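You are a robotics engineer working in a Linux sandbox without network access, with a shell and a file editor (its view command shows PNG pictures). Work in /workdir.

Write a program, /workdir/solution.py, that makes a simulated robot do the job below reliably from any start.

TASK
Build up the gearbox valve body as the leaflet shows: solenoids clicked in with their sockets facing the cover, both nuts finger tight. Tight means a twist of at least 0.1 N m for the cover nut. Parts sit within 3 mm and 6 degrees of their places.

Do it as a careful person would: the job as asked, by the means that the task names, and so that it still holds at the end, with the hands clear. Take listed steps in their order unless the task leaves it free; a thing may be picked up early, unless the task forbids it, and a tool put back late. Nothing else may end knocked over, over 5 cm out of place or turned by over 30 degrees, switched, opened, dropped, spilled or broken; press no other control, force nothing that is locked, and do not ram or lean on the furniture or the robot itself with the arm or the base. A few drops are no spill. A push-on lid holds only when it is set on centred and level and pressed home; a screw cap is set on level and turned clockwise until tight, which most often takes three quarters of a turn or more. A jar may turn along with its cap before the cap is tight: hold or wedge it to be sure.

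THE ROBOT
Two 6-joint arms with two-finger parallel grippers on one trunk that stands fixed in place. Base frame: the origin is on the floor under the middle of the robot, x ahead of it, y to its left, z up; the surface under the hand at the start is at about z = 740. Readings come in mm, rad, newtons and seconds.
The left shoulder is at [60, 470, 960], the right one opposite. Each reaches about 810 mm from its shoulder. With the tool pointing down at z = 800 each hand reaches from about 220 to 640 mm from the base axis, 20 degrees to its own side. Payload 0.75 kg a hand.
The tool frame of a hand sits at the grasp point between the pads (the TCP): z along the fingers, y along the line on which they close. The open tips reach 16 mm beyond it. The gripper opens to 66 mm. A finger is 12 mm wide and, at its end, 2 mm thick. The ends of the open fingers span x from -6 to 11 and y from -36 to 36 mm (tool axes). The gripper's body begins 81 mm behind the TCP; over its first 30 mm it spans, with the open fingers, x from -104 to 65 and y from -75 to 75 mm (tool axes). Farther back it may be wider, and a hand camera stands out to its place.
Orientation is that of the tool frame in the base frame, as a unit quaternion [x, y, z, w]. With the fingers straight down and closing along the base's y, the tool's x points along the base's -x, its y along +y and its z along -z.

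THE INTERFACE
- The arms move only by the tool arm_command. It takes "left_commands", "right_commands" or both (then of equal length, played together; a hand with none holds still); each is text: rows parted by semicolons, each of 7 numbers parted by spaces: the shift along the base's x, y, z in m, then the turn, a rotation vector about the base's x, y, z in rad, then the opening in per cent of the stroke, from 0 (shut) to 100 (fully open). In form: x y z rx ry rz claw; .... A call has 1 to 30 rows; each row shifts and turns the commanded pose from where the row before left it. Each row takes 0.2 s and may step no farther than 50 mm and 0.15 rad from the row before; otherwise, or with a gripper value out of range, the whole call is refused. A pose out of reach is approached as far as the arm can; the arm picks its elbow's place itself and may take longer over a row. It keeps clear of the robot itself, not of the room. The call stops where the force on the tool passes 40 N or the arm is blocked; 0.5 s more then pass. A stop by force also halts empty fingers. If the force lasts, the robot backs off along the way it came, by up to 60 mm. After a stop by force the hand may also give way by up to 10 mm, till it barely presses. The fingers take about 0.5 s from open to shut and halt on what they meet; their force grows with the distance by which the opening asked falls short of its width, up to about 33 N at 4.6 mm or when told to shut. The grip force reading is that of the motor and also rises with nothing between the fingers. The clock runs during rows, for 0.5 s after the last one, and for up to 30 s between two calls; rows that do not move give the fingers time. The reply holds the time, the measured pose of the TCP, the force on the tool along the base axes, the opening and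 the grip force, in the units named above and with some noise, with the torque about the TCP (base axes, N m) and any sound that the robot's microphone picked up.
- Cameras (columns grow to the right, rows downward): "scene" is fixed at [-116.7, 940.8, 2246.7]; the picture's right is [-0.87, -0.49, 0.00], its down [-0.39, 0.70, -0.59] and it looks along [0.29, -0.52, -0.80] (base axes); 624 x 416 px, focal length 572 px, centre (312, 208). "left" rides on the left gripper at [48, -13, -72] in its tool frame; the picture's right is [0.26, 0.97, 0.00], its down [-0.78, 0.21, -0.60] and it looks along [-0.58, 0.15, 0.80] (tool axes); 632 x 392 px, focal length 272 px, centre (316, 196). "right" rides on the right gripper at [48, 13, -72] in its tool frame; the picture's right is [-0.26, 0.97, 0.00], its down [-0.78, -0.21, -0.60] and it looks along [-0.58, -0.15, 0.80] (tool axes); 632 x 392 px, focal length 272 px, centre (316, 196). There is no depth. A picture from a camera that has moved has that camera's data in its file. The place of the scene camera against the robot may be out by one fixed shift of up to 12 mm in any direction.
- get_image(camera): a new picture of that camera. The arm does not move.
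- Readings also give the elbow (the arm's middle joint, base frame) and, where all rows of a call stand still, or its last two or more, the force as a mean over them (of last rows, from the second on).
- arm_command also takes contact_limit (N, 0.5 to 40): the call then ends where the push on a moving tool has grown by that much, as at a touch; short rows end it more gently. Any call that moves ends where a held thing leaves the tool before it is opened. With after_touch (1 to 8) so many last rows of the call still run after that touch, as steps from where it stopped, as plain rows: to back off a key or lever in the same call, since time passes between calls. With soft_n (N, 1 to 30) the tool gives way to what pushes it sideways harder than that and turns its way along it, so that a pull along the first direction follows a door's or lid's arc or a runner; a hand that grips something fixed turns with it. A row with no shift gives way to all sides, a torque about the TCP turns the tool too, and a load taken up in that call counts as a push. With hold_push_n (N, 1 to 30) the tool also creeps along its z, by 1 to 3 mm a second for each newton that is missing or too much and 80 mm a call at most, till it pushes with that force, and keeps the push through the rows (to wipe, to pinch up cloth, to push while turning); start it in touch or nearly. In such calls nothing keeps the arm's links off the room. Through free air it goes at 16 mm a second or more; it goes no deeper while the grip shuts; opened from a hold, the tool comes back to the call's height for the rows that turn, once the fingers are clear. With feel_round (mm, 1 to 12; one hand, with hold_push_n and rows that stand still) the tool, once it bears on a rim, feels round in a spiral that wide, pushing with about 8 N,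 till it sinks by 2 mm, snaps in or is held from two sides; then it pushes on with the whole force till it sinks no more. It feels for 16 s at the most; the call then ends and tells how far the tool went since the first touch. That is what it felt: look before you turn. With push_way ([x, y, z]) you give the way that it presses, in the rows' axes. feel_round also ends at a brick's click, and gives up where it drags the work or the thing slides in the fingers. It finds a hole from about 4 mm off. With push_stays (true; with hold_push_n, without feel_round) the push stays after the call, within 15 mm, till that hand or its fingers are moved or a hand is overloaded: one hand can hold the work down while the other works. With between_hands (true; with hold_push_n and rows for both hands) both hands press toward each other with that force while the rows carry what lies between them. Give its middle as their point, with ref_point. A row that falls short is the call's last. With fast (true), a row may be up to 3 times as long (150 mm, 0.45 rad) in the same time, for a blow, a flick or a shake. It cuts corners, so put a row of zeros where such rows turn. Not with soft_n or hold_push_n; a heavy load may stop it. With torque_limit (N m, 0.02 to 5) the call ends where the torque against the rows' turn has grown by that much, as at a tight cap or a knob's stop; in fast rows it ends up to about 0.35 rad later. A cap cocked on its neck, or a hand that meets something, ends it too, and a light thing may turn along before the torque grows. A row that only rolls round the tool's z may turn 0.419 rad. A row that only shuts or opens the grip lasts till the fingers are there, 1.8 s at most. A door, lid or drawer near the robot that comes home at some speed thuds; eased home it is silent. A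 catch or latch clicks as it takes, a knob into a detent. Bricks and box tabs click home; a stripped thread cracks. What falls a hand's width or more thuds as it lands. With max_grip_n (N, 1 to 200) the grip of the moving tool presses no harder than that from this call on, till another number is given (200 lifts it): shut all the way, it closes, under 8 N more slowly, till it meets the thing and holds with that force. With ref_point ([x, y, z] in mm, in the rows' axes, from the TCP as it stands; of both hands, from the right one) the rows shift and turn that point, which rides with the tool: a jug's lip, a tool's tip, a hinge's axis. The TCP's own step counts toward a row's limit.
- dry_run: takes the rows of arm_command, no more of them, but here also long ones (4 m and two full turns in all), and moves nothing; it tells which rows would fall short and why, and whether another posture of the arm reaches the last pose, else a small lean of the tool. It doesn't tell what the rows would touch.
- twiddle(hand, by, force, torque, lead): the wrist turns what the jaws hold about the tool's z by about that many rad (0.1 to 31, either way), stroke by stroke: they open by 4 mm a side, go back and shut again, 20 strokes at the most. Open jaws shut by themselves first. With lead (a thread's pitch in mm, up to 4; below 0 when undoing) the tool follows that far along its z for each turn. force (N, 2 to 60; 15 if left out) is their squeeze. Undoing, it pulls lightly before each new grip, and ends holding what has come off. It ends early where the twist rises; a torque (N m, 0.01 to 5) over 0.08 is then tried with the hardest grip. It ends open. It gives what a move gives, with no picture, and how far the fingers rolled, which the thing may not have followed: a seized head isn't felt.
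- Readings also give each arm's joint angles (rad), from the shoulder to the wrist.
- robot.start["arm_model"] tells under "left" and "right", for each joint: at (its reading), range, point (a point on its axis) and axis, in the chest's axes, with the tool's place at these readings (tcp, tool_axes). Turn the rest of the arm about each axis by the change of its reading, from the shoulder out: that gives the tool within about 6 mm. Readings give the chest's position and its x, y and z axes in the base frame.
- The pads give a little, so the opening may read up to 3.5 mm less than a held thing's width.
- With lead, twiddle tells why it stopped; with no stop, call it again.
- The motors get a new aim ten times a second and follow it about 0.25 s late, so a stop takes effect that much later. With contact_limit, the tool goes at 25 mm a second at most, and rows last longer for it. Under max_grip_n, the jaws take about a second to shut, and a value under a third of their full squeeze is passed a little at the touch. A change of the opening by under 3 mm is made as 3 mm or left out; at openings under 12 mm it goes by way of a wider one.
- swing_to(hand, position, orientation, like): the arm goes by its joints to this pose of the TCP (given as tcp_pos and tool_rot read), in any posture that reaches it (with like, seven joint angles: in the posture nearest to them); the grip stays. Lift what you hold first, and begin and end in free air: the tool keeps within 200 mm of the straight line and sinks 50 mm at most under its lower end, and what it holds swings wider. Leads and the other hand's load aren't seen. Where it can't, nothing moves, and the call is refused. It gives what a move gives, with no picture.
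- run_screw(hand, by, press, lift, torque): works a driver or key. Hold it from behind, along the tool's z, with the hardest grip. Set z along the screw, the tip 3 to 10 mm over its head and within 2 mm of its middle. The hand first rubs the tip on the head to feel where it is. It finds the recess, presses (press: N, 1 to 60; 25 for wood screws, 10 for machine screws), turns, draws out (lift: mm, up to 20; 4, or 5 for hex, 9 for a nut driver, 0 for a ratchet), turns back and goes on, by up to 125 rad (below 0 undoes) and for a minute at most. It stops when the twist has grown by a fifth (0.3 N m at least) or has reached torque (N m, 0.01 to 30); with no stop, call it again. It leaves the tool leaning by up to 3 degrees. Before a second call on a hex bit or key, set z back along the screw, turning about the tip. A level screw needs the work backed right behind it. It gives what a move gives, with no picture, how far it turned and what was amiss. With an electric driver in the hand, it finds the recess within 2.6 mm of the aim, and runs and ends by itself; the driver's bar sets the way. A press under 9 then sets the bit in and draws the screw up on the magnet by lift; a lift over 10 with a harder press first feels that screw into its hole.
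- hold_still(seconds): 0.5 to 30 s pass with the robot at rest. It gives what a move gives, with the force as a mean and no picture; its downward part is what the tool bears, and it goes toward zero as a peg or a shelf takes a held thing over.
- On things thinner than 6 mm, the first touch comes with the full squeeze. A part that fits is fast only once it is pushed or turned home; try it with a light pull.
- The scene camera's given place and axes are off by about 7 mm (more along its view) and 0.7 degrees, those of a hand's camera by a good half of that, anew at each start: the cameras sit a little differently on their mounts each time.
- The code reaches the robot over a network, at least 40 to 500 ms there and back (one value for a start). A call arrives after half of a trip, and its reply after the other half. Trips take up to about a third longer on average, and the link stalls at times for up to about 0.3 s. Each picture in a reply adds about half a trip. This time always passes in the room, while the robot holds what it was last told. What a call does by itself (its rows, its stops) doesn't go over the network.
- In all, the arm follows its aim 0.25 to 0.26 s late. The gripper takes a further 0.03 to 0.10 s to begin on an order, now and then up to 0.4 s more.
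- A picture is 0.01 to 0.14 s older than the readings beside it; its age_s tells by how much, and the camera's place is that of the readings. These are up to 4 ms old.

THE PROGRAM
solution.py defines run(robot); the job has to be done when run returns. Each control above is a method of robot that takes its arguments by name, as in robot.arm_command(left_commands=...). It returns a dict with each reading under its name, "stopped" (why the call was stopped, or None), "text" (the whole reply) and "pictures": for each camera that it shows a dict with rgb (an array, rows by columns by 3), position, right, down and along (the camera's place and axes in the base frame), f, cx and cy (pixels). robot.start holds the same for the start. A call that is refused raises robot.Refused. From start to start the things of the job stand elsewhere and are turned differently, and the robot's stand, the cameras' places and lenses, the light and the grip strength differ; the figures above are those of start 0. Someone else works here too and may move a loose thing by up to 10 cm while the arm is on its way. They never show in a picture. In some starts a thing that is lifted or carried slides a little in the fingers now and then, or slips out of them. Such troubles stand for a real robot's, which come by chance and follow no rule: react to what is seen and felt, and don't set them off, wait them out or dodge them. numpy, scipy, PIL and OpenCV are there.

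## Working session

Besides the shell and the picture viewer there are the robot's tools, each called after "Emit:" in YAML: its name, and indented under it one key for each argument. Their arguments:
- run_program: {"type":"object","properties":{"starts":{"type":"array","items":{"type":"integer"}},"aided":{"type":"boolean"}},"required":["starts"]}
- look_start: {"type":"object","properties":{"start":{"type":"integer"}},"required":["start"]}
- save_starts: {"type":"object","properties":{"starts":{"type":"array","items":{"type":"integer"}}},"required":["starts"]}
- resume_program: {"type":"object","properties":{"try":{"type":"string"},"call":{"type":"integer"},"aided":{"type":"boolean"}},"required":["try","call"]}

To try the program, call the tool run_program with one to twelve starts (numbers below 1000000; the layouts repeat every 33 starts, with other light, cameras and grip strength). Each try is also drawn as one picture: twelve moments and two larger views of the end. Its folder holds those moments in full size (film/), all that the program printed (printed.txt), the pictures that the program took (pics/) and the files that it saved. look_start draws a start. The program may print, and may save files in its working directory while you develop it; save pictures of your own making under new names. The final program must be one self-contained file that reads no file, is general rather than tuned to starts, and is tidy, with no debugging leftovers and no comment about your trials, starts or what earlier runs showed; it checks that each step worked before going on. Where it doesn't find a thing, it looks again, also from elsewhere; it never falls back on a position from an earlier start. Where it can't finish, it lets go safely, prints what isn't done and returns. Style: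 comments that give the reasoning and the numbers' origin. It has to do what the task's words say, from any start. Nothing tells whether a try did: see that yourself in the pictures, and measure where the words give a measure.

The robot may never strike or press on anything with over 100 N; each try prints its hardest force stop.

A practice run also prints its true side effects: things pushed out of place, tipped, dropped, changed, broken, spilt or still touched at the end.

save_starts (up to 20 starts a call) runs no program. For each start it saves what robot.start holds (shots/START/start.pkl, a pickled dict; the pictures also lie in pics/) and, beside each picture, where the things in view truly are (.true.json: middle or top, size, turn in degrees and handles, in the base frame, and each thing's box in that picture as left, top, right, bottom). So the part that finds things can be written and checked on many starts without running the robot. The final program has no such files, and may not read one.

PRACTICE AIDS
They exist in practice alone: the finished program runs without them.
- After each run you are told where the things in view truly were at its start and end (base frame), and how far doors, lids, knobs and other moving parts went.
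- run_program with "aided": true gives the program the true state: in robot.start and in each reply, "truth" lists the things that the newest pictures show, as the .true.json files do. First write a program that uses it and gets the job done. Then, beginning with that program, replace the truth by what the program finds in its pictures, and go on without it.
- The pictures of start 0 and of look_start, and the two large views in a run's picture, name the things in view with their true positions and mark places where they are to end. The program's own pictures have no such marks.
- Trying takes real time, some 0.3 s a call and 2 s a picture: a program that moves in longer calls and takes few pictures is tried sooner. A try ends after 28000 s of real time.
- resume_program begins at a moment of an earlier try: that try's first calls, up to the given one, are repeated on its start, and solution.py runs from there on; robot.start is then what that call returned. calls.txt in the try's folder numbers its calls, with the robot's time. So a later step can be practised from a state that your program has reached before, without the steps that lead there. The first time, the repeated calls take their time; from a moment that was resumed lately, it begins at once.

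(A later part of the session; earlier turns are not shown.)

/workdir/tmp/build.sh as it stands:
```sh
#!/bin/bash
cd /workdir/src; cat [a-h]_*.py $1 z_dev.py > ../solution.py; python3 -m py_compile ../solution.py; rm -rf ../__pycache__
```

```bash
cd /workdir; cat src/d_parts.py src/e_plan.py
```

```text
# ---------------------------------------------------------------- the parts
# Each part has its origin in the middle of its top and z up. Sizes are fitted to hand camera pictures.

# Hue range (degrees), least and most saturation, least and most brightness against the wood's, all with the body
# taken as neutral grey. The wood itself has a hue of 32 and a saturation of 0.42.
PAINTS = {"orange": (10, 28, 0.6, 1, 0.3, 9), "yellow": (44, 62, 0.62, 1, 0.6, 9), "green": (110, 150, 0.35, 1, 0.2, 9),
          "blue": (205, 235, 0.45, 1, 0.2, 9), "red": (-20, 13, 0.33, 1, 0.25, 9), "purple": (245, 295, 0.25, 1, 0.2, 9),
          "brass": (35, 54, 0.5, 1, 0.2, 9), "mesh": (34, 48, 0.42, 1, 0.15, 0.62), "grey": (0, 360, 0, 0.22, 0.6, 9),
          "white": (0, 360, 0, 0.22, 0.8, 9), "black": (0, 360, 0, 0.16, 0.22, 0.6), "dark": (0, 360, 0, 1, 0, 0.55)}
# Sections of a finger: z, least and most x (tool axes), thickness. Read from side views by the other hand.
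FINGER = np.array([[-74, -22, 22, 24], [-48, -26, 28, 27], [-33, -21, 20, 22], [-9, -9.5, 14.6, 13], [16.3, -0.4, 9.4, 2.5]])
TILTS = np.arange(0, 46, 5) * DEG  # of the hand; tipped farther, the camera would lie lower than the fingertips


def painted(view, paint):
    if paint not in view.masks:
        hue, saturation, value = cv2.split(cv2.cvtColor(cv2.GaussianBlur(view.rgb, (0, 0), 0.6), cv2.COLOR_RGB2HSV))
        wood = (abs(hue - 32) < 5) & (abs(saturation - 0.42) < 0.08)
        value = value / (np.median(value[wood]) if wood.sum() > 3000 else np.percentile(value, 75))
        h0, h1, s0, s1, v0, v1 = PAINTS[paint]
        view.masks[paint] = (((hue - h0) % 360 <= h1 - h0) & (saturation >= s0) & (saturation <= s1)
                             & (value >= v0) & (value <= v1)).astype(np.float32)
    return view.masks[paint]


def post(x, y, radius, bottom, top, half=(0, 0)):
    """A solid: an upright cylinder, which half draws out to a block with round corners."""
    return (x, y, *half, radius, bottom, top)


def distances(points, solids):
    """How far each point lies outside the nearest of the solids (below zero inside)."""
    solids, p = np.asarray(solids, float), points[..., None, :]
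    d = abs(p[..., :2] - solids[:, :2]) - solids[:, 2:4]
    aside = np.linalg.norm(np.maximum(d, 0), axis=-1) + np.minimum(d.max(-1), 0) - solids[:, 4]
    above = np.maximum(p[..., 2] - solids[:, 6], solids[:, 5] - p[..., 2])
    return np.where((aside > 0) & (above > 0), np.hypot(aside, above), np.maximum(aside, above)).min(-1)


def finger_section(z):
    return [np.interp(z, FINGER[:, 0], FINGER[:, k]) for k in (1, 2, 3)]


def behind_fingers(view, places):
    """Which of the places the fingers hide."""
    p, eye = apply(inv(view.tool), places), apply(inv(view.tool), view.T[:3, 3])
    z = np.arange(-50.0, 16.4, 2.0)
    u = (z - eye[2]) / np.maximum(p[:, 2:] - eye[2], 1e-6)
    x, y = (eye[k] + u * (p[:, k:k + 1] - eye[k]) for k in (0, 1))
    low, high, thick = finger_section(z)
    inner = view.width / 2 + 0.1 * (16.3 - z)  # the fingers' edges are bevelled more and more away from the tips
    return ((u < 1) & (x > low - 1) & (x < high + 1) & (abs(y) > inner) & (abs(y) < view.width / 2 + thick + 0.5)).any(1)


def ring(z, radius, count=None, y=0.0):
    return circle(0, y, z, radius, count or int(12 + 1.6 * radius))


def rim(eye, z, radius, face=0):
    """What shows of a ring on a cylinder: all of it on an end that faces the eye (1 top, -1 bottom), else the near side."""
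    edges = ring(z, radius)
    return edges if face * (eye[2] - z) > 0 else edges[edges[:, :2] @ eye[:2] > radius * (1.5 * radius + 0.2 * np.hypot(*eye[:2]))]


def flanks(eye, path, radius):
    """The two silhouettes of a tube along a path of places and directions."""
    side = np.c_[radius * unit(np.cross(path[:, 3:], eye - path[:, :3])), np.zeros((len(path), 3))]
    return np.vstack([path + side, path - side])


def barrel(eye, radius, top, bottom):
    steep = abs(unit(eye)[2])
    return flanks(eye, line((0, 0, top), (0, 0, bottom), int(1 + (top - bottom) / 2.5 * np.sqrt(1 - steep ** 2))), radius)


def polygon(corners, z, count):
    return np.vstack([line((*a, z), (*b, z), count) for a, b in zip(corners, corners[1:])])


def spots(*points):
    return np.array(points, float)


class Kind:
    """What the parts of one sort share, and how they are found in pictures.

    outline(eye) lists their edges. marks are (points, paint, share): so many of the points show that paint (None:
    the part's own), or with a share below zero do not show it. period is the turn that leaves a part looking the
    same (0 if it is round). stored is the height of its top at the start and floor that of what it stands in or on.
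    The fingers come down with room to spare on each side, facing one of the azimuths, and take it where it is width
    wide, as far as depth below its top. It is pushed home with push newtons, if need be by fingertips span apart.
    """

    period, floor, azimuths, leans, shifts, pad, room, side = 0.0, TABLE, [0.0], [0.0], [0.0], 4.3, 6.0, "right"
    push, span = 15.0, 4.0

    def __init__(self):
        self.name, self.solids = type(self).__name__.lower(), np.array(self.solids, float)
        self.height, self.grips = -self.solids[:, 5].min(), np.array(list(itertools.product(self.azimuths, TILTS, self.leans, self.shifts)))
        self.size = (abs(self.solids[:, :2]) + self.solids[:, 2:4] + self.solids[:, 4:5]).max()

    def turns(self):
        """The turns that make no difference to the part."""
        return np.arange(0, 2 * np.pi - 0.01, self.period or 15 * DEG)

    def hold(self, azimuth, tilt, lean, shift):
        """The part's pose in the tool frame.

        Its axis crosses the pads 5 mm behind the tips, so at any tilt it leaves them near their lowest corner.
        """
        T = pointing(azimuth, tilt, lean) @ at(-self.pad, 0, -15 if lean else -11.4)
        tips = apply(T, list(itertools.product((-0.4, 9.4), (-self.width / 2 - self.room, self.width / 2 + self.room), [16.3])))[:, 2]
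        return inv(at(0, shift, -min(self.depth + 30 * abs(lean), self.height - 2) - tips.min()) @ T)

    def edges(self, view, T, floor):
        """The edge points that neither the part itself, the floor round it nor the fingers hide."""
        eye = apply(inv(T), view.T[:3, 3])
        edges = np.vstack(self.outline(eye))
        rays = edges[:, None, :3] + unit(eye - edges[:, :3])[:, None] * np.arange(3, 40, 4.0)[:, None]
        places = apply(T, edges[:, :3])
        return edges[(distances(rays, self.solids).min(1) > -1.5) & (places[:, 2] > floor) & ~behind_fingers(view, places)]

    def likeness(self, view, paint, R, places, count=None):
        """How well the paints match (0 to 1) for a part that is turned by R, at each of the places."""
        score = np.ones(len(places))
        for points, own, share in self.marks[:count]:
            live = np.flatnonzero(score > 0.3)
            for some in np.array_split(live, len(live) // 30000 + 1) if len(live) else []:
                uv = view.project(places[some, None] + points[:, :3] @ R.T)
                shown = np.nan_to_num(sample(painted(view, own or paint), uv)).mean(1)
                score[some] *= np.minimum(1, shown / share if share > 0 else (shown - 1) / share)
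        return score

    def contrast(self, view, T, floor, R, places, blur):
        """How clearly the outline shows (0 to 1) at each of many poses near T, given by their turns and places."""
        edges = self.edges(view, T, floor)
        if len(edges) < 6:
            return np.zeros(len(places))
        normal = blur * edge_normals(view, T, edges)[2]
        uv = view.project(places[:, None] + edges[:, :3] @ np.swapaxes(R, -1, -2))
        step = np.nan_to_num(np.linalg.norm(sample(view.rgb, uv + normal) - sample(view.rgb, uv - normal), axis=2))
        return (step / (step + 30)).mean(1)

    def track(self, view, guess, cov, floor=-np.inf):
        """Fits the part near a guess. Random trials come first, as rings that lie close together trap a plain fit."""
        root, rng, best = np.linalg.cholesky(cov), np.random.default_rng(0), np.zeros(6)
        for scale, blur in ((1.0, 2.0), (0.35, 1.2)):
            trials = np.vstack([best, best + scale * rng.normal(size=(400, 6))])
            d = trials @ root.T
            R = Rotation.from_rotvec(d[:, 3:]).as_matrix() @ guess[:3, :3]
            score = self.contrast(view, nudge(guess, d[0]), floor, R, guess[:3, 3] + d[:, :3], blur)
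            best = trials[(score - 0.002 * (trials ** 2).sum(1)).argmax()]
        return Fit(view, view.rgb, lambda T: self.edges(view, T, floor), lambda slope, level: slope > 6, guess, cov, (3, 2, 2),
                   nudge(guess, root @ best))

    def sureness(self, view, paint, fit):
        """The quality of a fit from close by, where the fingers may hide some of the paint."""
        points, own, share = self.marks[0]
        places = apply(fit.T, points[:, :3])
        places = places[~behind_fingers(view, places) & view.shows(view.project(places))]
        shown = sample(painted(view, own or paint), view.project(places)[None]).mean() if len(places) else share
        return fit.share * min(1, shown / share + 0.4)

    def find(self, view, paint, top, floor, centre, radius):
        """Fits of the parts that stand with their tops at this height within radius of centre, the best first."""
        steps = np.arange(-radius, radius, 2.0)
        places = np.stack(np.meshgrid(steps + centre[0], steps + centre[1], [top]), -1).reshape(-1, 3)
        places = places[view.shows(view.project(places)) & (np.linalg.norm(places - view.T[:3, 3], axis=1) < 420)]
        # The first mark looks the same at any turn, so it can weed out places before turns are tried.
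        places = places[self.likeness(view, paint, np.eye(3), places, 1) > 0.5]
        turns = [rz(a) for a in (np.arange(0, self.period, min(0.25, 5 / self.size)) if self.period else [0.0])]
        scores = np.array([self.likeness(view, paint, R[:3, :3], places) for R in turns])
        fits = []
        while scores.size and scores.max() > 0.55 and len(fits) < 10:
            peak = places[scores.max(0).argmax()]
            near, options = np.linalg.norm(places - peak, axis=1) < self.size + 12, []
            for R, score in zip(turns, scores):
                live = np.flatnonzero(near & (score > 0.4))
                if len(live):
                    value = self.contrast(view, at(*peak) @ R, floor, R[:3, :3], places[live], 1.5) * np.sqrt(score[live])
                    options.append((value.max(), at(*places[live[value.argmax()]]) @ R))
            guess = max(options, key=lambda option: option[0])[1]
            fit = self.track(view, guess, spread(2, 2, 1.2, 0.005, 0.005, 3 / self.size if self.period else 0.01), floor)
            fit.quality = fit.share * self.likeness(view, paint, fit.T[:3, :3], fit.T[None, :3, 3])[0]
            fits.append(fit)
            scores[:, near & (np.linalg.norm(places - guess[:3, 3], axis=1) < self.size + 12) | (places == peak).all(1)] = 0
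        return sorted(fits, key=lambda fit: -fit.quality)


class Solenoid(Kind):
    """The socket points along -x."""

    period, stored, floor = 2 * np.pi, TABLE + 74, TABLE + 30
    width, depth, azimuths = 28, 18, np.arange(-20, 21, 5) * DEG  # turned farther, a pad meets the socket
    side, push, span = "left", 28.0, 8.0
    solids = [post(0, 0, 14, -44, 0), post(0, 0, 8, -66, 0), post(-14, 0, 1, -18, 0, (7.6, 6.6))]
    marks = [(ring(0, 10, 12), None, 0.95), (spots((-19, 5, 0), (-19, -5, 0), (-15, 0, 0)), None, 0.95),
             (np.vstack([ring(0, 17, 12)[[0, 1, 2, 3, 9, 10, 11], :3], spots((-19, 12, 0), (-19, -12, 0), (-26, 0, 0))]), None, -0.75)]

    def outline(self, eye):
        """The cap with its socket, the brass can under it, and the stem with two black seals."""
        top = ring(0, 12.6, 44)
        edges = [top[top[:, 0] > -9.5], polygon([(-13, 7.7), (-23, 7.7), (-23, -7.7), (-13, -7.7)], 0.5, 5), barrel(eye, 13.7, -2, -42),
                 rim(eye, -26.7, 13.7), rim(eye, -42.4, 13.5), barrel(eye, 7.8, -46, -64), rim(eye, -65.6, 7.5)]
        edges += [rim(eye, z, 8) for z in (-50.7, -58.6, -60.5)]
        if eye[0] < -35:  # the black face of the socket shows
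            edges += [line((-23.2, -5, z), (-23.2, 5, z), 5) for z in (-3, -14)] + [line((-23.2, y, -4), (-23.2, y, -13), 4) for y in (-5.9, 5.9)]
        return edges


class Screen(Kind):
    stored, floor, width, depth = TABLE + 46, TABLE + 18, 14, 12
    solids = [post(0, 0, 7, -40, 0)]
    marks = [(ring(0, 4, 8), None, 0.95), (ring(-19, 5, 16), "mesh", 0.25), (ring(-19, 14, 16), "mesh", -0.85)]

    def outline(self, eye):
        return [rim(eye, -1.1, 6.85, 1), barrel(eye, 6.95, -1, -38), rim(eye, -13.4, 6.9), rim(eye, -34.3, 6.9), rim(eye, -38.8, 6.85, -1)]


class Pipe(Kind):
    """A bow with its feet 44 mm apart along y."""

    period, stored, floor, width, depth, azimuths = np.pi, TABLE + 59, TABLE + 18, 10, 13, [np.pi / 2]
    push, span = 12.0, 14.0
    solids = [post(0, 0, 5, -10, 0, (0, 22)), post(0, -22, 5, -53, 0), post(0, 22, 5, -53, 0)]
    marks = [(ring(-5, 2, 6), None, 0.3),
             (spots(*itertools.product((-2, 2), range(-14, 15, 4), [-5]), *itertools.product((-2, 2), (-22, 22), (-13, -20, -27))), None, 0.7),
             (spots(*itertools.product((-9, 9), (-10, 0, 10), [-5]), (0, 33, -5), (0, -33, -5)), None, -0.8)]

    def outline(self, eye):
        a = (np.arange(5) + 0.5) * np.pi / 10
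        bend = np.stack([0 * a, 10.5 + 11.5 * np.cos(a), -16.5 + 11.5 * np.sin(a), 0 * a, -np.sin(a), np.cos(a)], 1)
        half = np.vstack([line((0, 22, -52), (0, 22, -16.5), 12), bend, line((0, 10.5, -5), (0, 0, -5), 4)])
        feet = [ring(-53, 5, 16, y) for y in (-22, 22)]
        return ([flanks(eye, np.vstack([half, half * [1, -1, 1, 1, -1, 1]]), 4.9)]
                + [foot[np.cross(foot[:, 3:], [0, 0, 1]) @ unit(eye - foot[0, :3]) > 0.2] for foot in feet])


class Piston(Kind):
    stored, width, depth = TABLE + 24, 30, 8
    span = 23.5  # on its rim
    solids = [post(0, 0, 15, -24, 0)]
    marks = [(ring(0, 13, 16), None, 0.95), (ring(0, 18, 16), None, -0.9)]

    def outline(self, eye):
        return [rim(eye, 0, 15, 1), ring(0, 11.1), barrel(eye, 15, -1, -23), rim(eye, -17.2, 15), rim(eye, -20.3, 15)]


class Spring(Kind):
    stored, floor, width, depth = TABLE + 38, TABLE + 18, 18, 11
    push, span = 3.0, 13.0
    solids = [post(0, 0, 9, -32, 0)]
    marks = [(ring(0, 7.5, 12), None, 0.85), (ring(0, 12, 12), None, -0.7), (ring(-10, 7.5, 12), None, 0.5)]

    def outline(self, eye):
        return [rim(eye, -0.3, 8.5, 1), ring(-0.3, 6.7), barrel(eye, 8.8, -1, -31), rim(eye, -31.5, 8.7, -1)]


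class Cover(Kind):
    """It lies along y."""

    period, stored, width, depth, azimuths = np.pi, TABLE + 28, 44, 20, [np.pi / 2]
    # Far out, only a hand that leans across it and takes it near one end gets there.
    leans, shifts, room = np.arange(-24, 25, 6) * DEG, [0.0, -30.0, -60.0], 9.0
    side, span = "left", 12.0
    solids = [post(0, 0, 4, -28, 0, (18, 86))]
    marks = [(ring(0, 10, 6), None, 0.9), (spots(*itertools.product((-17, 17), range(-84, 85, 24), [0])), None, 0.95),
             (spots(*itertools.product((-27, 27), (-70, 0, 70), [0]), (0, 95, 0), (0, -95, 0)), None, -0.8),
             (spots((0, 78, 0), (0, -78, 0)), None, -0.6)]

    def outline(self, eye):
        return ([line((x, -82, 0), (x, 82, 0), 36) for x in (-22, 22)] + [line((-15, y, 0), (15, y, 0), 10) for y in (-90, 90)]
                + [ring(0, 3.9, 20, y) for y in (-78, 78)] + [ring(1.3, 15.2, 20, y) for y in (-40, 0, 40)])


class Nut(Kind):
    """Two of its flats face along y."""

    period, stored, width, depth = np.pi / 3, TABLE + 13, 13, 9
    pad = 0.0  # it has to sit on the wrist's axis to be screwed on
    solids = [post(0, 0, 7.5, -13, 0), post(0, 0, 8.5, -13, -11)]
    marks = [(ring(0, 5.6, 12), None, 0.7), (ring(0, 1.8, 6), "dark", 0.7), (ring(0, 13, 12), None, -0.7)]

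    def outline(self, eye):
        corners = [(7.5 * np.cos(a), 7.5 * np.sin(a)) for a in np.arange(7) * np.pi / 3]
        return [ring(0, 4.2, 24), polygon(corners, 0, 3), rim(eye, -12.8, 8.45)]


SOLENOID, SCREEN, PIPE, PISTON, SPRING, COVER, NUT = Solenoid(), Screen(), Pipe(), Piston(), Spring(), Cover(), Nut()


# ---------------------------------------------------------------- what stands where, and how to reach it

class Part:
    """A part and where it is; floor is the height of what it stands in or on."""

    def __init__(self, kind, paint, T, floor):
        self.kind, self.paint, self.T, self.floor = kind, paint, T, floor
        self.score, self.stops = 0.0, 0  # how surely it was seen; how often it has been set down on the way


class Seat:
    """A place for a part. Its foot enters there at the height of mouth, and it shows from floor up."""

    def __init__(self, kind, paint, place, top, mouth=0.0, floor=None):
        self.kind, self.paint, self.T, self.mouth = kind, paint, at(*place, top), mouth
        self.floor = mouth if floor is None else floor


# The leaflet's steps in their order, with the colours as it shows them from the robot's left to its right. The
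# solenoids go in from the far end, so that a vacant hole is at hand to pass them from one arm to the other.
LEAFLET = ([Seat(SOLENOID, paint, hole, 44) for hole, paint in zip(SOLENOID_HOLES, ("blue", "yellow", "yellow", "green", "blue", "orange"))][::-1]
           + [Seat(SCREEN, "black", hole, 16) for hole in SCREEN_HOLES] + [Seat(PIPE, "brass", np.mean(PIPE_HOLES, 0), 28.6)]
           + [Seat(PISTON, "grey", bore, 8) for bore in BORES]
           + [Seat(SPRING, paint, bore, 20.5, 8) for bore, paint in zip(BORES, ("red", "white", "purple"))]
           + [Seat(COVER, "grey", BORES[1], 28, STUD_TOP, 0)] + [Seat(NUT, "brass", stud, 41, STUD_TOP, 28) for stud in STUDS])

BODY = [post(2.7, 0, 8, TABLE, 0, (64, 127)), post(2.7, 0, 4, TABLE, -25, (78, 143)), post(2.7, 0, 4, TABLE, -38, (12, 162)),
        *(post(*stud, 4, 0, STUD_TOP) for stud in STUDS)]
STOPOVER_COST = 4.0
CLEAR = 60.0  # a height that is over all things on the bench; the solenoids' tops are at 44


def finger_points(opening):
    z = np.r_[np.arange(16.3, -18, -4.2), -25, -33, -48, -60]
    low, high, thick = finger_section(z)
    return np.vstack([np.c_[low + u * (high - low), side * (opening / 2 + v * thick), z]
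                      for u, v in ((0, 0), (1, 0), (0.1, 0.8), (0.5, 1), (0.9, 0.8)) for side in (-1, 1)])


# The fingers' rail, the camera and the housing, as seen from the fingers (tool frame).
HAND_POINTS = np.array([*itertools.product((-24, 0, 24), np.linspace(-76, 76, 9), (-74, -100)), *itertools.product((44, 66), (-24, -8, 8, 24), (-70, -92)),
                        *itertools.product(np.linspace(-106, -40, 4), (-28, 0, 28), [-95])], float)


class Bench:
    """The things on the bench, as far as they are known."""

    def __init__(self):
        self.loose, self.fitted, self.trays = [], [], []

    def clearance(self, points, skip=None, body=BODY, trays=True):
        """How far the points keep from everything but skip."""
        things = [(part.T, part.kind.solids) for part in self.loose + self.fitted if part is not skip]
        flat = points.reshape(-1, 3)
        gaps = distances(flat, body + self.trays * trays)
        for T, solids in things:
            near = np.flatnonzero((flat[:, 2] < T[2, 3] + 40) & (abs(flat[:, :2] - T[:2, 3]).max(1) < 130))
            gaps[near] = np.minimum(gaps[near], distances(apply(inv(T), flat[near]), solids))
        return gaps.reshape(points.shape[:-1])

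    def hides(self, view, places):
        """Which places on the body the fingers or a part hide."""
        rays = places[:, None] + (view.T[:3, 3] - places)[:, None] / view.T[2, 3] * np.arange(2, 48, 4.0)[:, None]
        return behind_fingers(view, places) | (self.clearance(rays, body=BODY[3:]).min(1) < 1.5)

    def strain(self, arm, poses, opening, skip=None):
        """A cost for having the hand at each of the poses: about 1 for each thing that is slightly awkward."""
        q, reach = (np.array(column) for column in zip(*map(arm.joints, poses)))
        # Towards a straight elbow or wrist the arm follows less and less exactly, and the shoulder needs room to correct.
        cost = (np.maximum(np.c_[(reach - 560) / 15, (0.7 - q[:, 4]) / 0.2, (q[:, 1] - 1.14) / 0.03], 0) ** 2).sum(1) + (q[:, 5] / 2) ** 2
        cost[(reach > LONGEST_REACH - 2) | (q < JOINT_LOW).any(1) | (q > JOINT_HIGH).any(1)] = np.inf
        live = np.flatnonzero(np.isfinite(cost))
        if len(live):
            fingers, hand = (np.array([apply(poses[i], points) for i in live]) for points in (finger_points(opening), HAND_POINTS))
            # The tips have to come close to what the part stands on, so their last 8 mm are not counted.
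            fingers[..., 2] = np.maximum(fingers[..., 2], fingers[..., 2].min(1, keepdims=True) + 8)
            fingers = self.clearance(fingers, skip).min(1)
            hand = np.minimum(self.clearance(hand, skip), hand[..., 2] - TABLE).min(1)
            cost[live] += (np.maximum(5 - fingers, 0) / 1.5) ** 2 + (np.maximum(15 - hand, 0) / 4) ** 2
        return cost

    def grips(self, arm, part, T, room):
        """For each way to grip the part, the least cost of having it at T, and the turn of the part that gives it."""
        kind = part.kind
        hands = [inv(kind.hold(*grip)) for grip in kind.grips]
        poses = [T @ rz(turn) @ hand for hand in hands for turn in kind.turns()]
        if kind is NUT and T[2, 3] > 0:
            poses = [arm.tipped(A, T[:3, 3]) for A in poses]
        cost = self.strain(arm, poses, kind.width + 2 * room, part).reshape(len(hands), -1)
        return cost.min(1), kind.turns()[cost.argmin(1)]


class Carry:
    """The best way for one arm to take a part to a seat in one grip, given the costs of the grips at both ends."""

    def __init__(self, arm, part, start, seat, taking, leaving):
        kind = part.kind
        azimuth, tilt, lean, shift = kind.grips.T
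        cost = taking[0] + leaving[0] + (tilt / (20 * DEG)) ** 2 + (lean / (13 * DEG)) ** 4 + (shift / 50) ** 2
        self.dragged = kind is COVER and seat.mouth == TABLE
        if kind is SOLENOID:
            cost += (azimuth / (18 * DEG)) ** 4
        if kind is COVER and not self.dragged:
            # It weighs about 5 N, which is all that the shoulder can raise at 600 mm, and hangs level only in a square grip.
            cost += (max(0, np.linalg.norm(start[:2, 3] - apply(arm.base(), arm.shoulder)[:2]) - 570) / 8) ** 2
            cost[(lean != 0) | (shift != 0)] = np.inf
        if kind is NUT and seat.mouth > TABLE:
            cost[tilt > 0] = np.inf
        best = cost.argmin()
        self.arm, self.part, self.seat, self.cost, self.grip = arm, part, seat, cost[best], kind.grips[best]
        self.hold, self.first = kind.hold(*self.grip), rz(taking[1][best])
        self.last = self.first if self.dragged else rz(leaving[1][best])


def stopovers(bench, arms, part):
    """Free places where a part can be stood to change arms or grip.

    These are vacant holes for a solenoid, places that the cover can be dragged to, and else a row in front of the body.
    """
    kind = part.kind
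    if kind is SOLENOID:
        seats = [Seat(kind, part.paint, seat.T[:2, 3], 44) for seat in LEAFLET if seat.kind is kind and seat.paint != part.paint]
        return [seat for seat in seats if bench.clearance(apply(seat.T, [(0, 0, -5)]), part)[0] > 20]
    foot = np.vstack([circle(x, y + side * half, 3 - kind.height, across + radius, 12)[:, :3]
                      for x, y, across, half, radius, _, _ in kind.solids for side in np.linspace(-0.8, 0.8, 7)])
    if kind is not COVER:
        seats = [Seat(kind, part.paint, (-165, y), TABLE + kind.height, TABLE) for y in range(-120, 121, 40)]
        return [seat for seat in seats if bench.clearance(apply(seat.T, foot), part).min() > 20]
    seats = []
    for azimuth in arms[0].outward(part.T[:3, 3]) + np.arange(-50, 31, 20) * DEG:
        for way in range(25, 201, 25):
            seat = Seat(kind, part.paint, part.T[:2, 3] - way * rz(azimuth)[:2, 0], TABLE + kind.height, TABLE)
            seat.T = seat.T @ rz(heading(part.T))
            if bench.clearance(apply(seat.T, foot), part).min() < 10:
                break
            seats.append(seat)
    return seats


def plan(bench, arms, parts, seat):
    """The next carry of one of the parts: straight to the seat, or to a stopover where that is much easier."""
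    @functools.lru_cache(None)
    def grips(arm, part, place):
        return bench.grips(arm, part, place.T, part.kind.room if place is part or part.kind is COVER else 3)

    def best(part, start, goal):
        return min((Carry(arm, part, start.T, goal, grips(arm, part, start), grips(arm, part, goal)) for arm in arms), key=lambda carry: carry.cost)

    direct = min((best(part, part, seat) for part in parts), key=lambda carry: carry.cost)
    options = [(direct.cost, direct)]
    if direct.cost > STOPOVER_COST:
        part = min(parts, key=lambda part: min(grips(arm, part, part)[0].min() for arm in arms))
        for stop in stopovers(bench, arms, part):
            first = best(part, part, stop)
            way = np.linalg.norm(gap(part.T, stop.T)[:2]) * first.dragged
            options.append((first.cost + best(part, stop, seat).cost + way / 50 + STOPOVER_COST * 4 ** part.stops, first))
    cost, carry = min(options, key=lambda option: option[0])
    if cost > 80:
        raise Trouble("no grip reaches both the part and its place")
    return carry
```

```bash
cd /workdir; cat src/b_vision.py src/x7.py src/z_dev.py; cat tmp/n.sh tmp/d.py; tmp/build.sh x7.py
```

```text
# ---------------------------------------------------------------- fitting outlines to pictures

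class View:
    """A picture together with the pose of its camera (x right, y down, z along), and the hand's pose and opening."""

    def __init__(self, rgb, f, centre, T, tool, width):
        self.rgb, self.f, self.centre, self.T = rgb.astype(np.float32), f, np.array(centre) - 0.5, T
        self.tool, self.width, self.masks = tool, width, {}

    def project(self, points):
        d = (points - self.T[:3, 3]) @ self.T[:3, :3]
        return self.centre + self.f * d[..., :2] / np.maximum(d[..., 2:], 1.0)

    def shows(self, uv):
        return ((uv > 2) & (uv < np.array(self.rgb.shape[1::-1]) - 3)).all(-1)

    def plan(self, image, z, corner, size, step):
        """The image as seen from above, taken to lie at height z; rows run along x and columns along y."""
        x, y = np.meshgrid(*(c + np.arange(0, s, step) for c, s in zip(corner, size)), indexing="ij")
        return sample(image, self.project(np.stack([x, y, np.full_like(x, z)], -1)))


def sample(image, uv):
    uv = uv.astype(np.float32)
    return cv2.remap(image, uv[..., 0], uv[..., 1], cv2.INTER_LINEAR, borderValue=(np.nan,) * 4)


def circle(x, y, z, radius, count):
    """Edge points as rows of place and direction. Outlines run anticlockwise, seen from above, round the darker side."""
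    a = np.arange(count) * 2 * np.pi / count
    c, s, o = np.cos(a), np.sin(a), np.zeros(count)
    return np.stack([x + radius * c, y + radius * s, z + o, -s, c, o], 1)


def line(a, b, count):
    a, b = np.array(a, float), np.array(b, float)
    return np.c_[a + np.outer((np.arange(count) + 0.5) / count, b - a), np.tile(unit(b - a), (count, 1))]


def backwards(edges):
    return edges * [1, 1, 1, -1, -1, -1]


def edge_normals(view, T, edges):
    """Places of the edge points, their pixels, and the picture's normals towards the brighter side."""
    places = apply(T, edges[:, :3])
    uv = view.project(places)
    along = unit(view.project(places + 0.1 * edges[:, 3:] @ T[:3, :3].T) - uv)
    return places, uv, along[:, ::-1] * [-1, 1]


def find_edges(image, uv, normal, reach):
    """The offset of the best edge along each normal, to a fraction of a pixel; its slope; the level behind it.

    In a grey image only rising edges count, in a colour image any change does.
    """
    s = np.arange(-reach - 3, reach + 3.01, 0.5)
    rays = uv[:, None] + normal[:, None] * s[:, None]
    profile = sum(sample(image, rays + k * (normal[:, ::-1] * [1, -1])[:, None]) for k in (-1, 0, 1)) / 3
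    slope, peaks = np.zeros_like(profile), np.zeros(profile.shape[:2])
    slope[:, 2:-2] = np.nan_to_num(profile[:, 4:] - profile[:, :-4] + profile[:, 3:-1] - profile[:, 1:-3]) / 3
    if image.ndim == 3:
        slope, profile = np.linalg.norm(slope, axis=2), profile[..., 0]
    peaks[:, 1:-1] = slope[:, 1:-1] * (slope[:, 1:-1] >= np.maximum(slope[:, 2:], slope[:, :-2]))
    peaks[:, abs(s) > reach] = 0
    i, j = np.arange(len(uv)), np.clip((peaks * np.exp(-0.5 * (s / reach) ** 2)).argmax(1), 1, len(s) - 2)
    a, b, c = slope[i, j - 1], peaks[i, j], slope[i, j + 1]
    offset = s[j] + 0.25 * np.clip((a - c) / (a - 2 * b + c - 1e-9), -1, 1)
    return offset, b, np.nan_to_num(profile[i, np.minimum(j + 6, len(s) - 1)])


def spread(*sigmas):
    """The covariance for these standard deviations of a pose (shifts and turns, as for nudge)."""
    return np.diag(np.square(sigmas))


class Fit:
    """The pose T of a thing, from moving its outline onto the edges in a picture.

    outline(T) gives the edge points that show, in the thing's frame, good(slope, level) tells which measured edges
    count, and cov how far the pose may be off the guess. hits is the number of points that end within a pixel of
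    an edge, share their part of those in the picture.
    """

    def __init__(self, view, image, outline, good, guess, cov, reaches, start=None):
        prior = np.linalg.inv(cov)
        self.T, self.cov, self.hits, self.share = guess if start is None else start, cov, 0, 0.0
        for reach in reaches:
            edges = outline(self.T)
            if len(edges) < 6:
                self.hits, self.share = 0, 0.0
                return
            _, uv, normal = edge_normals(view, self.T, edges)
            offset, slope, level = find_edges(image, uv, normal, reach)
            shown = view.shows(uv)
            ok = good(slope, level) & shown
            target, normal = (uv + normal * offset[:, None])[ok], normal[ok]
            for _ in range(4):
                places = apply(self.T, edges[ok, :3])
                d = apply(inv(view.T), places)
                miss = ((target - view.project(places)) * normal).sum(1)
                g = (np.c_[normal, -(normal * d[:, :2]).sum(1) / d[:, 2]] * view.f / d[:, 2:]) @ view.T[:3, :3].T
                J = np.c_[g, np.cross(places - self.T[:3, 3], g)]
                # Neighbouring points share their errors, so each counts as if it were good to one pixel only.
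                weighted = J / (1 + (miss * 4 / reach) ** 2)[:, None]
                self.cov = np.linalg.inv(weighted.T @ J + prior)
                self.T = nudge(self.T, self.cov @ (weighted.T @ miss - prior @ gap(guess, self.T)))
            self.hits = int((abs(miss) < 1).sum())
            self.share = self.hits / max(shown.sum(), 20)


def body_lines():
    """The body's outline and its five printed Z-shaped channels, each 2.8 mm wide."""
    (x0, x1), y = BODY_X, BODY_Y
    edges = [line((x1, y - 12, 0), (x1, 12 - y, 0), 40), line((x0, 12 - y, 0), (x0, y - 12, 0), 40),
             line((x0 + 12, y, 0), (x1 - 12, y, 0), 24), line((x1 - 12, -y, 0), (x0 + 12, -y, 0), 24)]
    for (_, y), bend in zip(SOLENOID_HOLES, (20, 13, 6, 20, 13)):
        for a, b in (((29, y), (bend + 3, y)), ((bend, y + 3), (bend, y + 15)), ((bend - 3, y + 18), (-2, y + 18))):
            middle = line((*a, 0), (*b, 0), int(np.hypot(*np.subtract(a, b)) / 3))
            side = np.c_[1.39 * np.cross(middle[:, 3:], [0, 0, 1]), np.zeros((len(middle), 3))]
            edges += [middle + side, backwards(middle - side)]
    return np.vstack(edges)


BODY_LINES = body_lines()
BODY_RIMS = np.vstack([circle(x, y, 0, r, int(8 + 1.5 * r)) for x, y, r in HOLES])


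def body_outline(eye):
    """Only the near half of a hole's rim is sharp: the far half runs into the lit chamfer."""
    near = (unit(eye - BODY_RIMS[:, :3]) * np.cross(BODY_RIMS[:, 3:], [0, 0, 1])).sum(1) > -0.1
    return np.vstack([BODY_LINES, BODY_RIMS[near]])


def bright_edge(slope, level):
    ok = slope > 0.04 * level + 2
    return ok & (level > 0.7 * np.percentile(level[ok], 70)) if ok.any() else ok


def fit_body(view, guess, cov, reaches, hidden=None):
    """In the blue channel the grey top is much brighter than the wood, the holes and the fingers."""
    edges = body_outline(apply(inv(guess), view.T[:3, 3]))
    edges = edges[~hidden(edges[:, :3])] if hidden else edges
    return Fit(view, view.rgb[..., 2].copy(), lambda T: edges, bright_edge, guess, cov, reaches)


def search_body(view):
    """Finds the body anywhere within 350 mm of the frame's origin by its pattern of dark holes."""
    step, corner = 2.0, np.array([-350.0, -350.0])
    top = np.nan_to_num(np.log(view.plan(np.ascontiguousarray(view.rgb[..., 2]), 0, corner, (700, 700), step) + 25), nan=4.0)
    grid = np.stack(np.meshgrid(np.arange(-100, 101, step), np.arange(-160, 161, step), indexing="ij"), -1)
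    guesses = []
    for yaw in np.arange(-21, 22, 3) * DEG:
        d = np.linalg.norm((grid @ rz(yaw)[:2, :2])[:, :, None] - HOLES[:, :2], axis=3) - HOLES[:, 2]
        round_it, inside = (d > 1) & (d < 7), d < -1
        score = cv2.filter2D(top, -1, (round_it / round_it.sum((0, 1)) - inside / inside.sum((0, 1))).sum(2))
        best = np.unravel_index(score.argmax(), score.shape)
        guesses.append((score[best], at(*(corner + step * np.array(best))) @ rz(yaw)))
    guesses.sort(key=lambda g: -g[0])
    fits = [fit_body(view, T, spread(40, 40, 40, 0.15, 0.15, 0.15), (12, 8, 6, 4, 3, 2)) for _, T in guesses[:4]]
    return max(fits, key=lambda fit: fit.hits)


def finger_edges():
    """The outline of the open fingers' last 25 mm (inner edge, tip, outer edge), fitted to hand camera pictures."""
    edges = []
    for side in (-1, 1):
        a, b, c = np.array([[-0.35, 33 * side, 16.3], [9.35, 33 * side, 16.3], [9.35, 35.5 * side, 16.3]])
        inner, outer = np.array([[-0.36, 0.10 * side, -1], [0.21, 0.42 * side, -1]])
        finger = np.vstack([line(a + 25 * inner, a + 3 * inner, 14), line(a + [1.5, 0, 0], b - [1.5, 0, 0], 10),
                            line(c + 4 * outer, c + 25 * outer, 14)])
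        edges.append(finger if side < 0 else backwards(finger))
    return np.vstack(edges)


def fit_fingers(view, image):
    """The tool's pose in a view whose camera stands at its nominal place in the tool frame."""
    edges = finger_edges()
    dim = np.log(image + 15)

    def contrast(T):
        _, uv, normal = edge_normals(view, T, edges)
        return np.nansum(np.minimum(sample(dim, (uv + 3 * normal)[None]) - sample(dim, (uv - 3 * normal)[None]), 0.4))

    guess = max((at(*d) for d in itertools.product(range(-10, 11, 2), range(-10, 11, 2), range(-12, 13, 4))), key=contrast)
    # The cameras' mounts are off by some millimetres but by less than half a degree.
    return Fit(view, image, lambda T: edges, lambda slope, level: slope > 4, guess, spread(8, 8, 8, 0.007, 0.007, 0.007), (8, 5, 3, 2))
def run(robot):
    job = Job(robot)
    job.prepare()
    for seat in LEAFLET:
        job.fit(seat)
    for arm in job.arms: job.park(arm)


# ---- development harness
import pickle as _pickle, traceback as _tb, time as _time
np.set_printoptions(suppress=True, linewidth=220, precision=2)
LOG = []
_TXT = []
def note(*a):
    _TXT.append(' '.join(str(np.round(x, 2)) if isinstance(x, (float, np.ndarray, np.floating)) else str(x) for x in a))
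def force(a): return np.array(a.reply[a.name + '_wrist_force'])
class _Rec:
    def __init__(s, robot): s._r = robot; s.start = robot.start; s.Refused = robot.Refused; s.n = 0; s.t = 0
    def __getattr__(s, k):
        f = getattr(s._r, k)
        def call(**kw):
            r = f(**kw); s.n += 1; s.t = r.get('t', s.t)
            x = [l for l in r['text'].split('\n') if not l.startswith(('t:', 'left_', 'right_', 'chest', 'left joints', 'right joints', 'taken', 'stops so far', 'truth'))]
            if x or r.get('stopped'): note('  #%d t=%.1f' % (s.n, s.t), k, r.get('stopped'), x)
            LOG.append(('call', s.n, k, kw, {a: b for a, b in r.items() if a not in ('pictures',)}))
            return r
        return call
_look = Arm.look
def _look2(self):
    v = _look(self); v.id = self.robot.n
    LOG.append(('view', v.id, self.name, cv2.imencode('.png', np.clip(v.rgb + .5, 0, 255).astype(np.uint8))[1], v.T.copy(), v.f, self.tool(), self.width, self.q.copy(), self.errors.copy()))
    return v
Arm.look = _look2
_run = run
def run(robot):
    t0 = _time.process_time()
    try: _run(_Rec(robot))
    except BaseException: note(_tb.format_exc()); print(_tb.format_exc()[-600:])
    finally:
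        note('cpu', _time.process_time() - t0)
        _pickle.dump(LOG, open('log.pkl', 'wb')); open('notes.txt', 'w').write('\n'.join(_TXT) + '\n')
#!/bin/bash
sed 's/  */ /g; s/\[ /[/g; s/ \]/]/g' /workdir/runs/$1/notes.txt | cut -c1-${2:-230}
import sys,pickle,time,glob
for _f in sorted(glob.glob('/workdir/src/[a-h]_*.py')): exec(compile(open(_f).read(),_f,'exec'))
np.set_printoptions(suppress=True,linewidth=200,precision=2)
from v import grid,plot
def log(run): return pickle.load(open(f'/workdir/runs/{run}/log.pkl','rb'))
def views(run,L=None):
    out=[]
    for e in (L or log(run)):
        if e[0]=='view':
            v=View(cv2.imdecode(e[3],1),e[5],(316,196),e[4],e[6],e[7]); v.id,v.name,v.tool,v.width,v.q,v.errors=e[1],e[2],*e[6:10]; out.append(v)
    return out
def u8(v,gam=1): return (255*(np.clip(v.rgb,0,255)/255)**gam).astype(np.uint8)
def lab(im,t): im=np.ascontiguousarray(im); cv2.putText(im,str(t),(4,im.shape[0]-6),0,.6,(0,255,0),2); return im
def dots(im,uv,s=1,c=(0,255,0)):
    for p in uv:
        if np.isfinite(p).all() and abs(p).max()<5000: cv2.circle(im,tuple(np.round(((p+.5)*s-.5)*8).astype(int)),6,c,-1,cv2.LINE_AA,3)
def balance(V):
    for name in ('left','right'):
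        g=np.stack(np.meshgrid(np.arange(-15,35,5.),np.arange(-60,120,5.)),-1).reshape(-1,2); P=np.c_[g,0*g[:,0]]
        c=np.vstack([sample(v.rgb,v.project(P)[None])[0] for v in V[:16] if v.name==name]); c=c[np.isfinite(c[:,0])]; c=c[c.sum(1)>np.percentile(c.sum(1),50)]
        w=np.median(c/c.mean(1,keepdims=True),0).astype(np.float32)
        for v in V:
            if v.name==name: v.rgb=v.rgb/w
    return V
def crop(v,K,T,floor=-1e9,txt='',z=4,h=150,gam=.8):
    c=v.project(apply(T,(0,0,-K.height/3))); M=np.array([[z,0,h-z*c[0]],[0,z,h-z*c[1]]]); im=cv2.warpAffine(u8(v,gam),M,(2*h,2*h),flags=cv2.INTER_CUBIC)
    e=K.edges(v,T,floor)
    if len(e): dots(im,(v.project(apply(T,e[:,:3]))-c)*z+h)
    cv2.putText(im,txt,(2,12),0,.45,(255,255,255),1); return im
```

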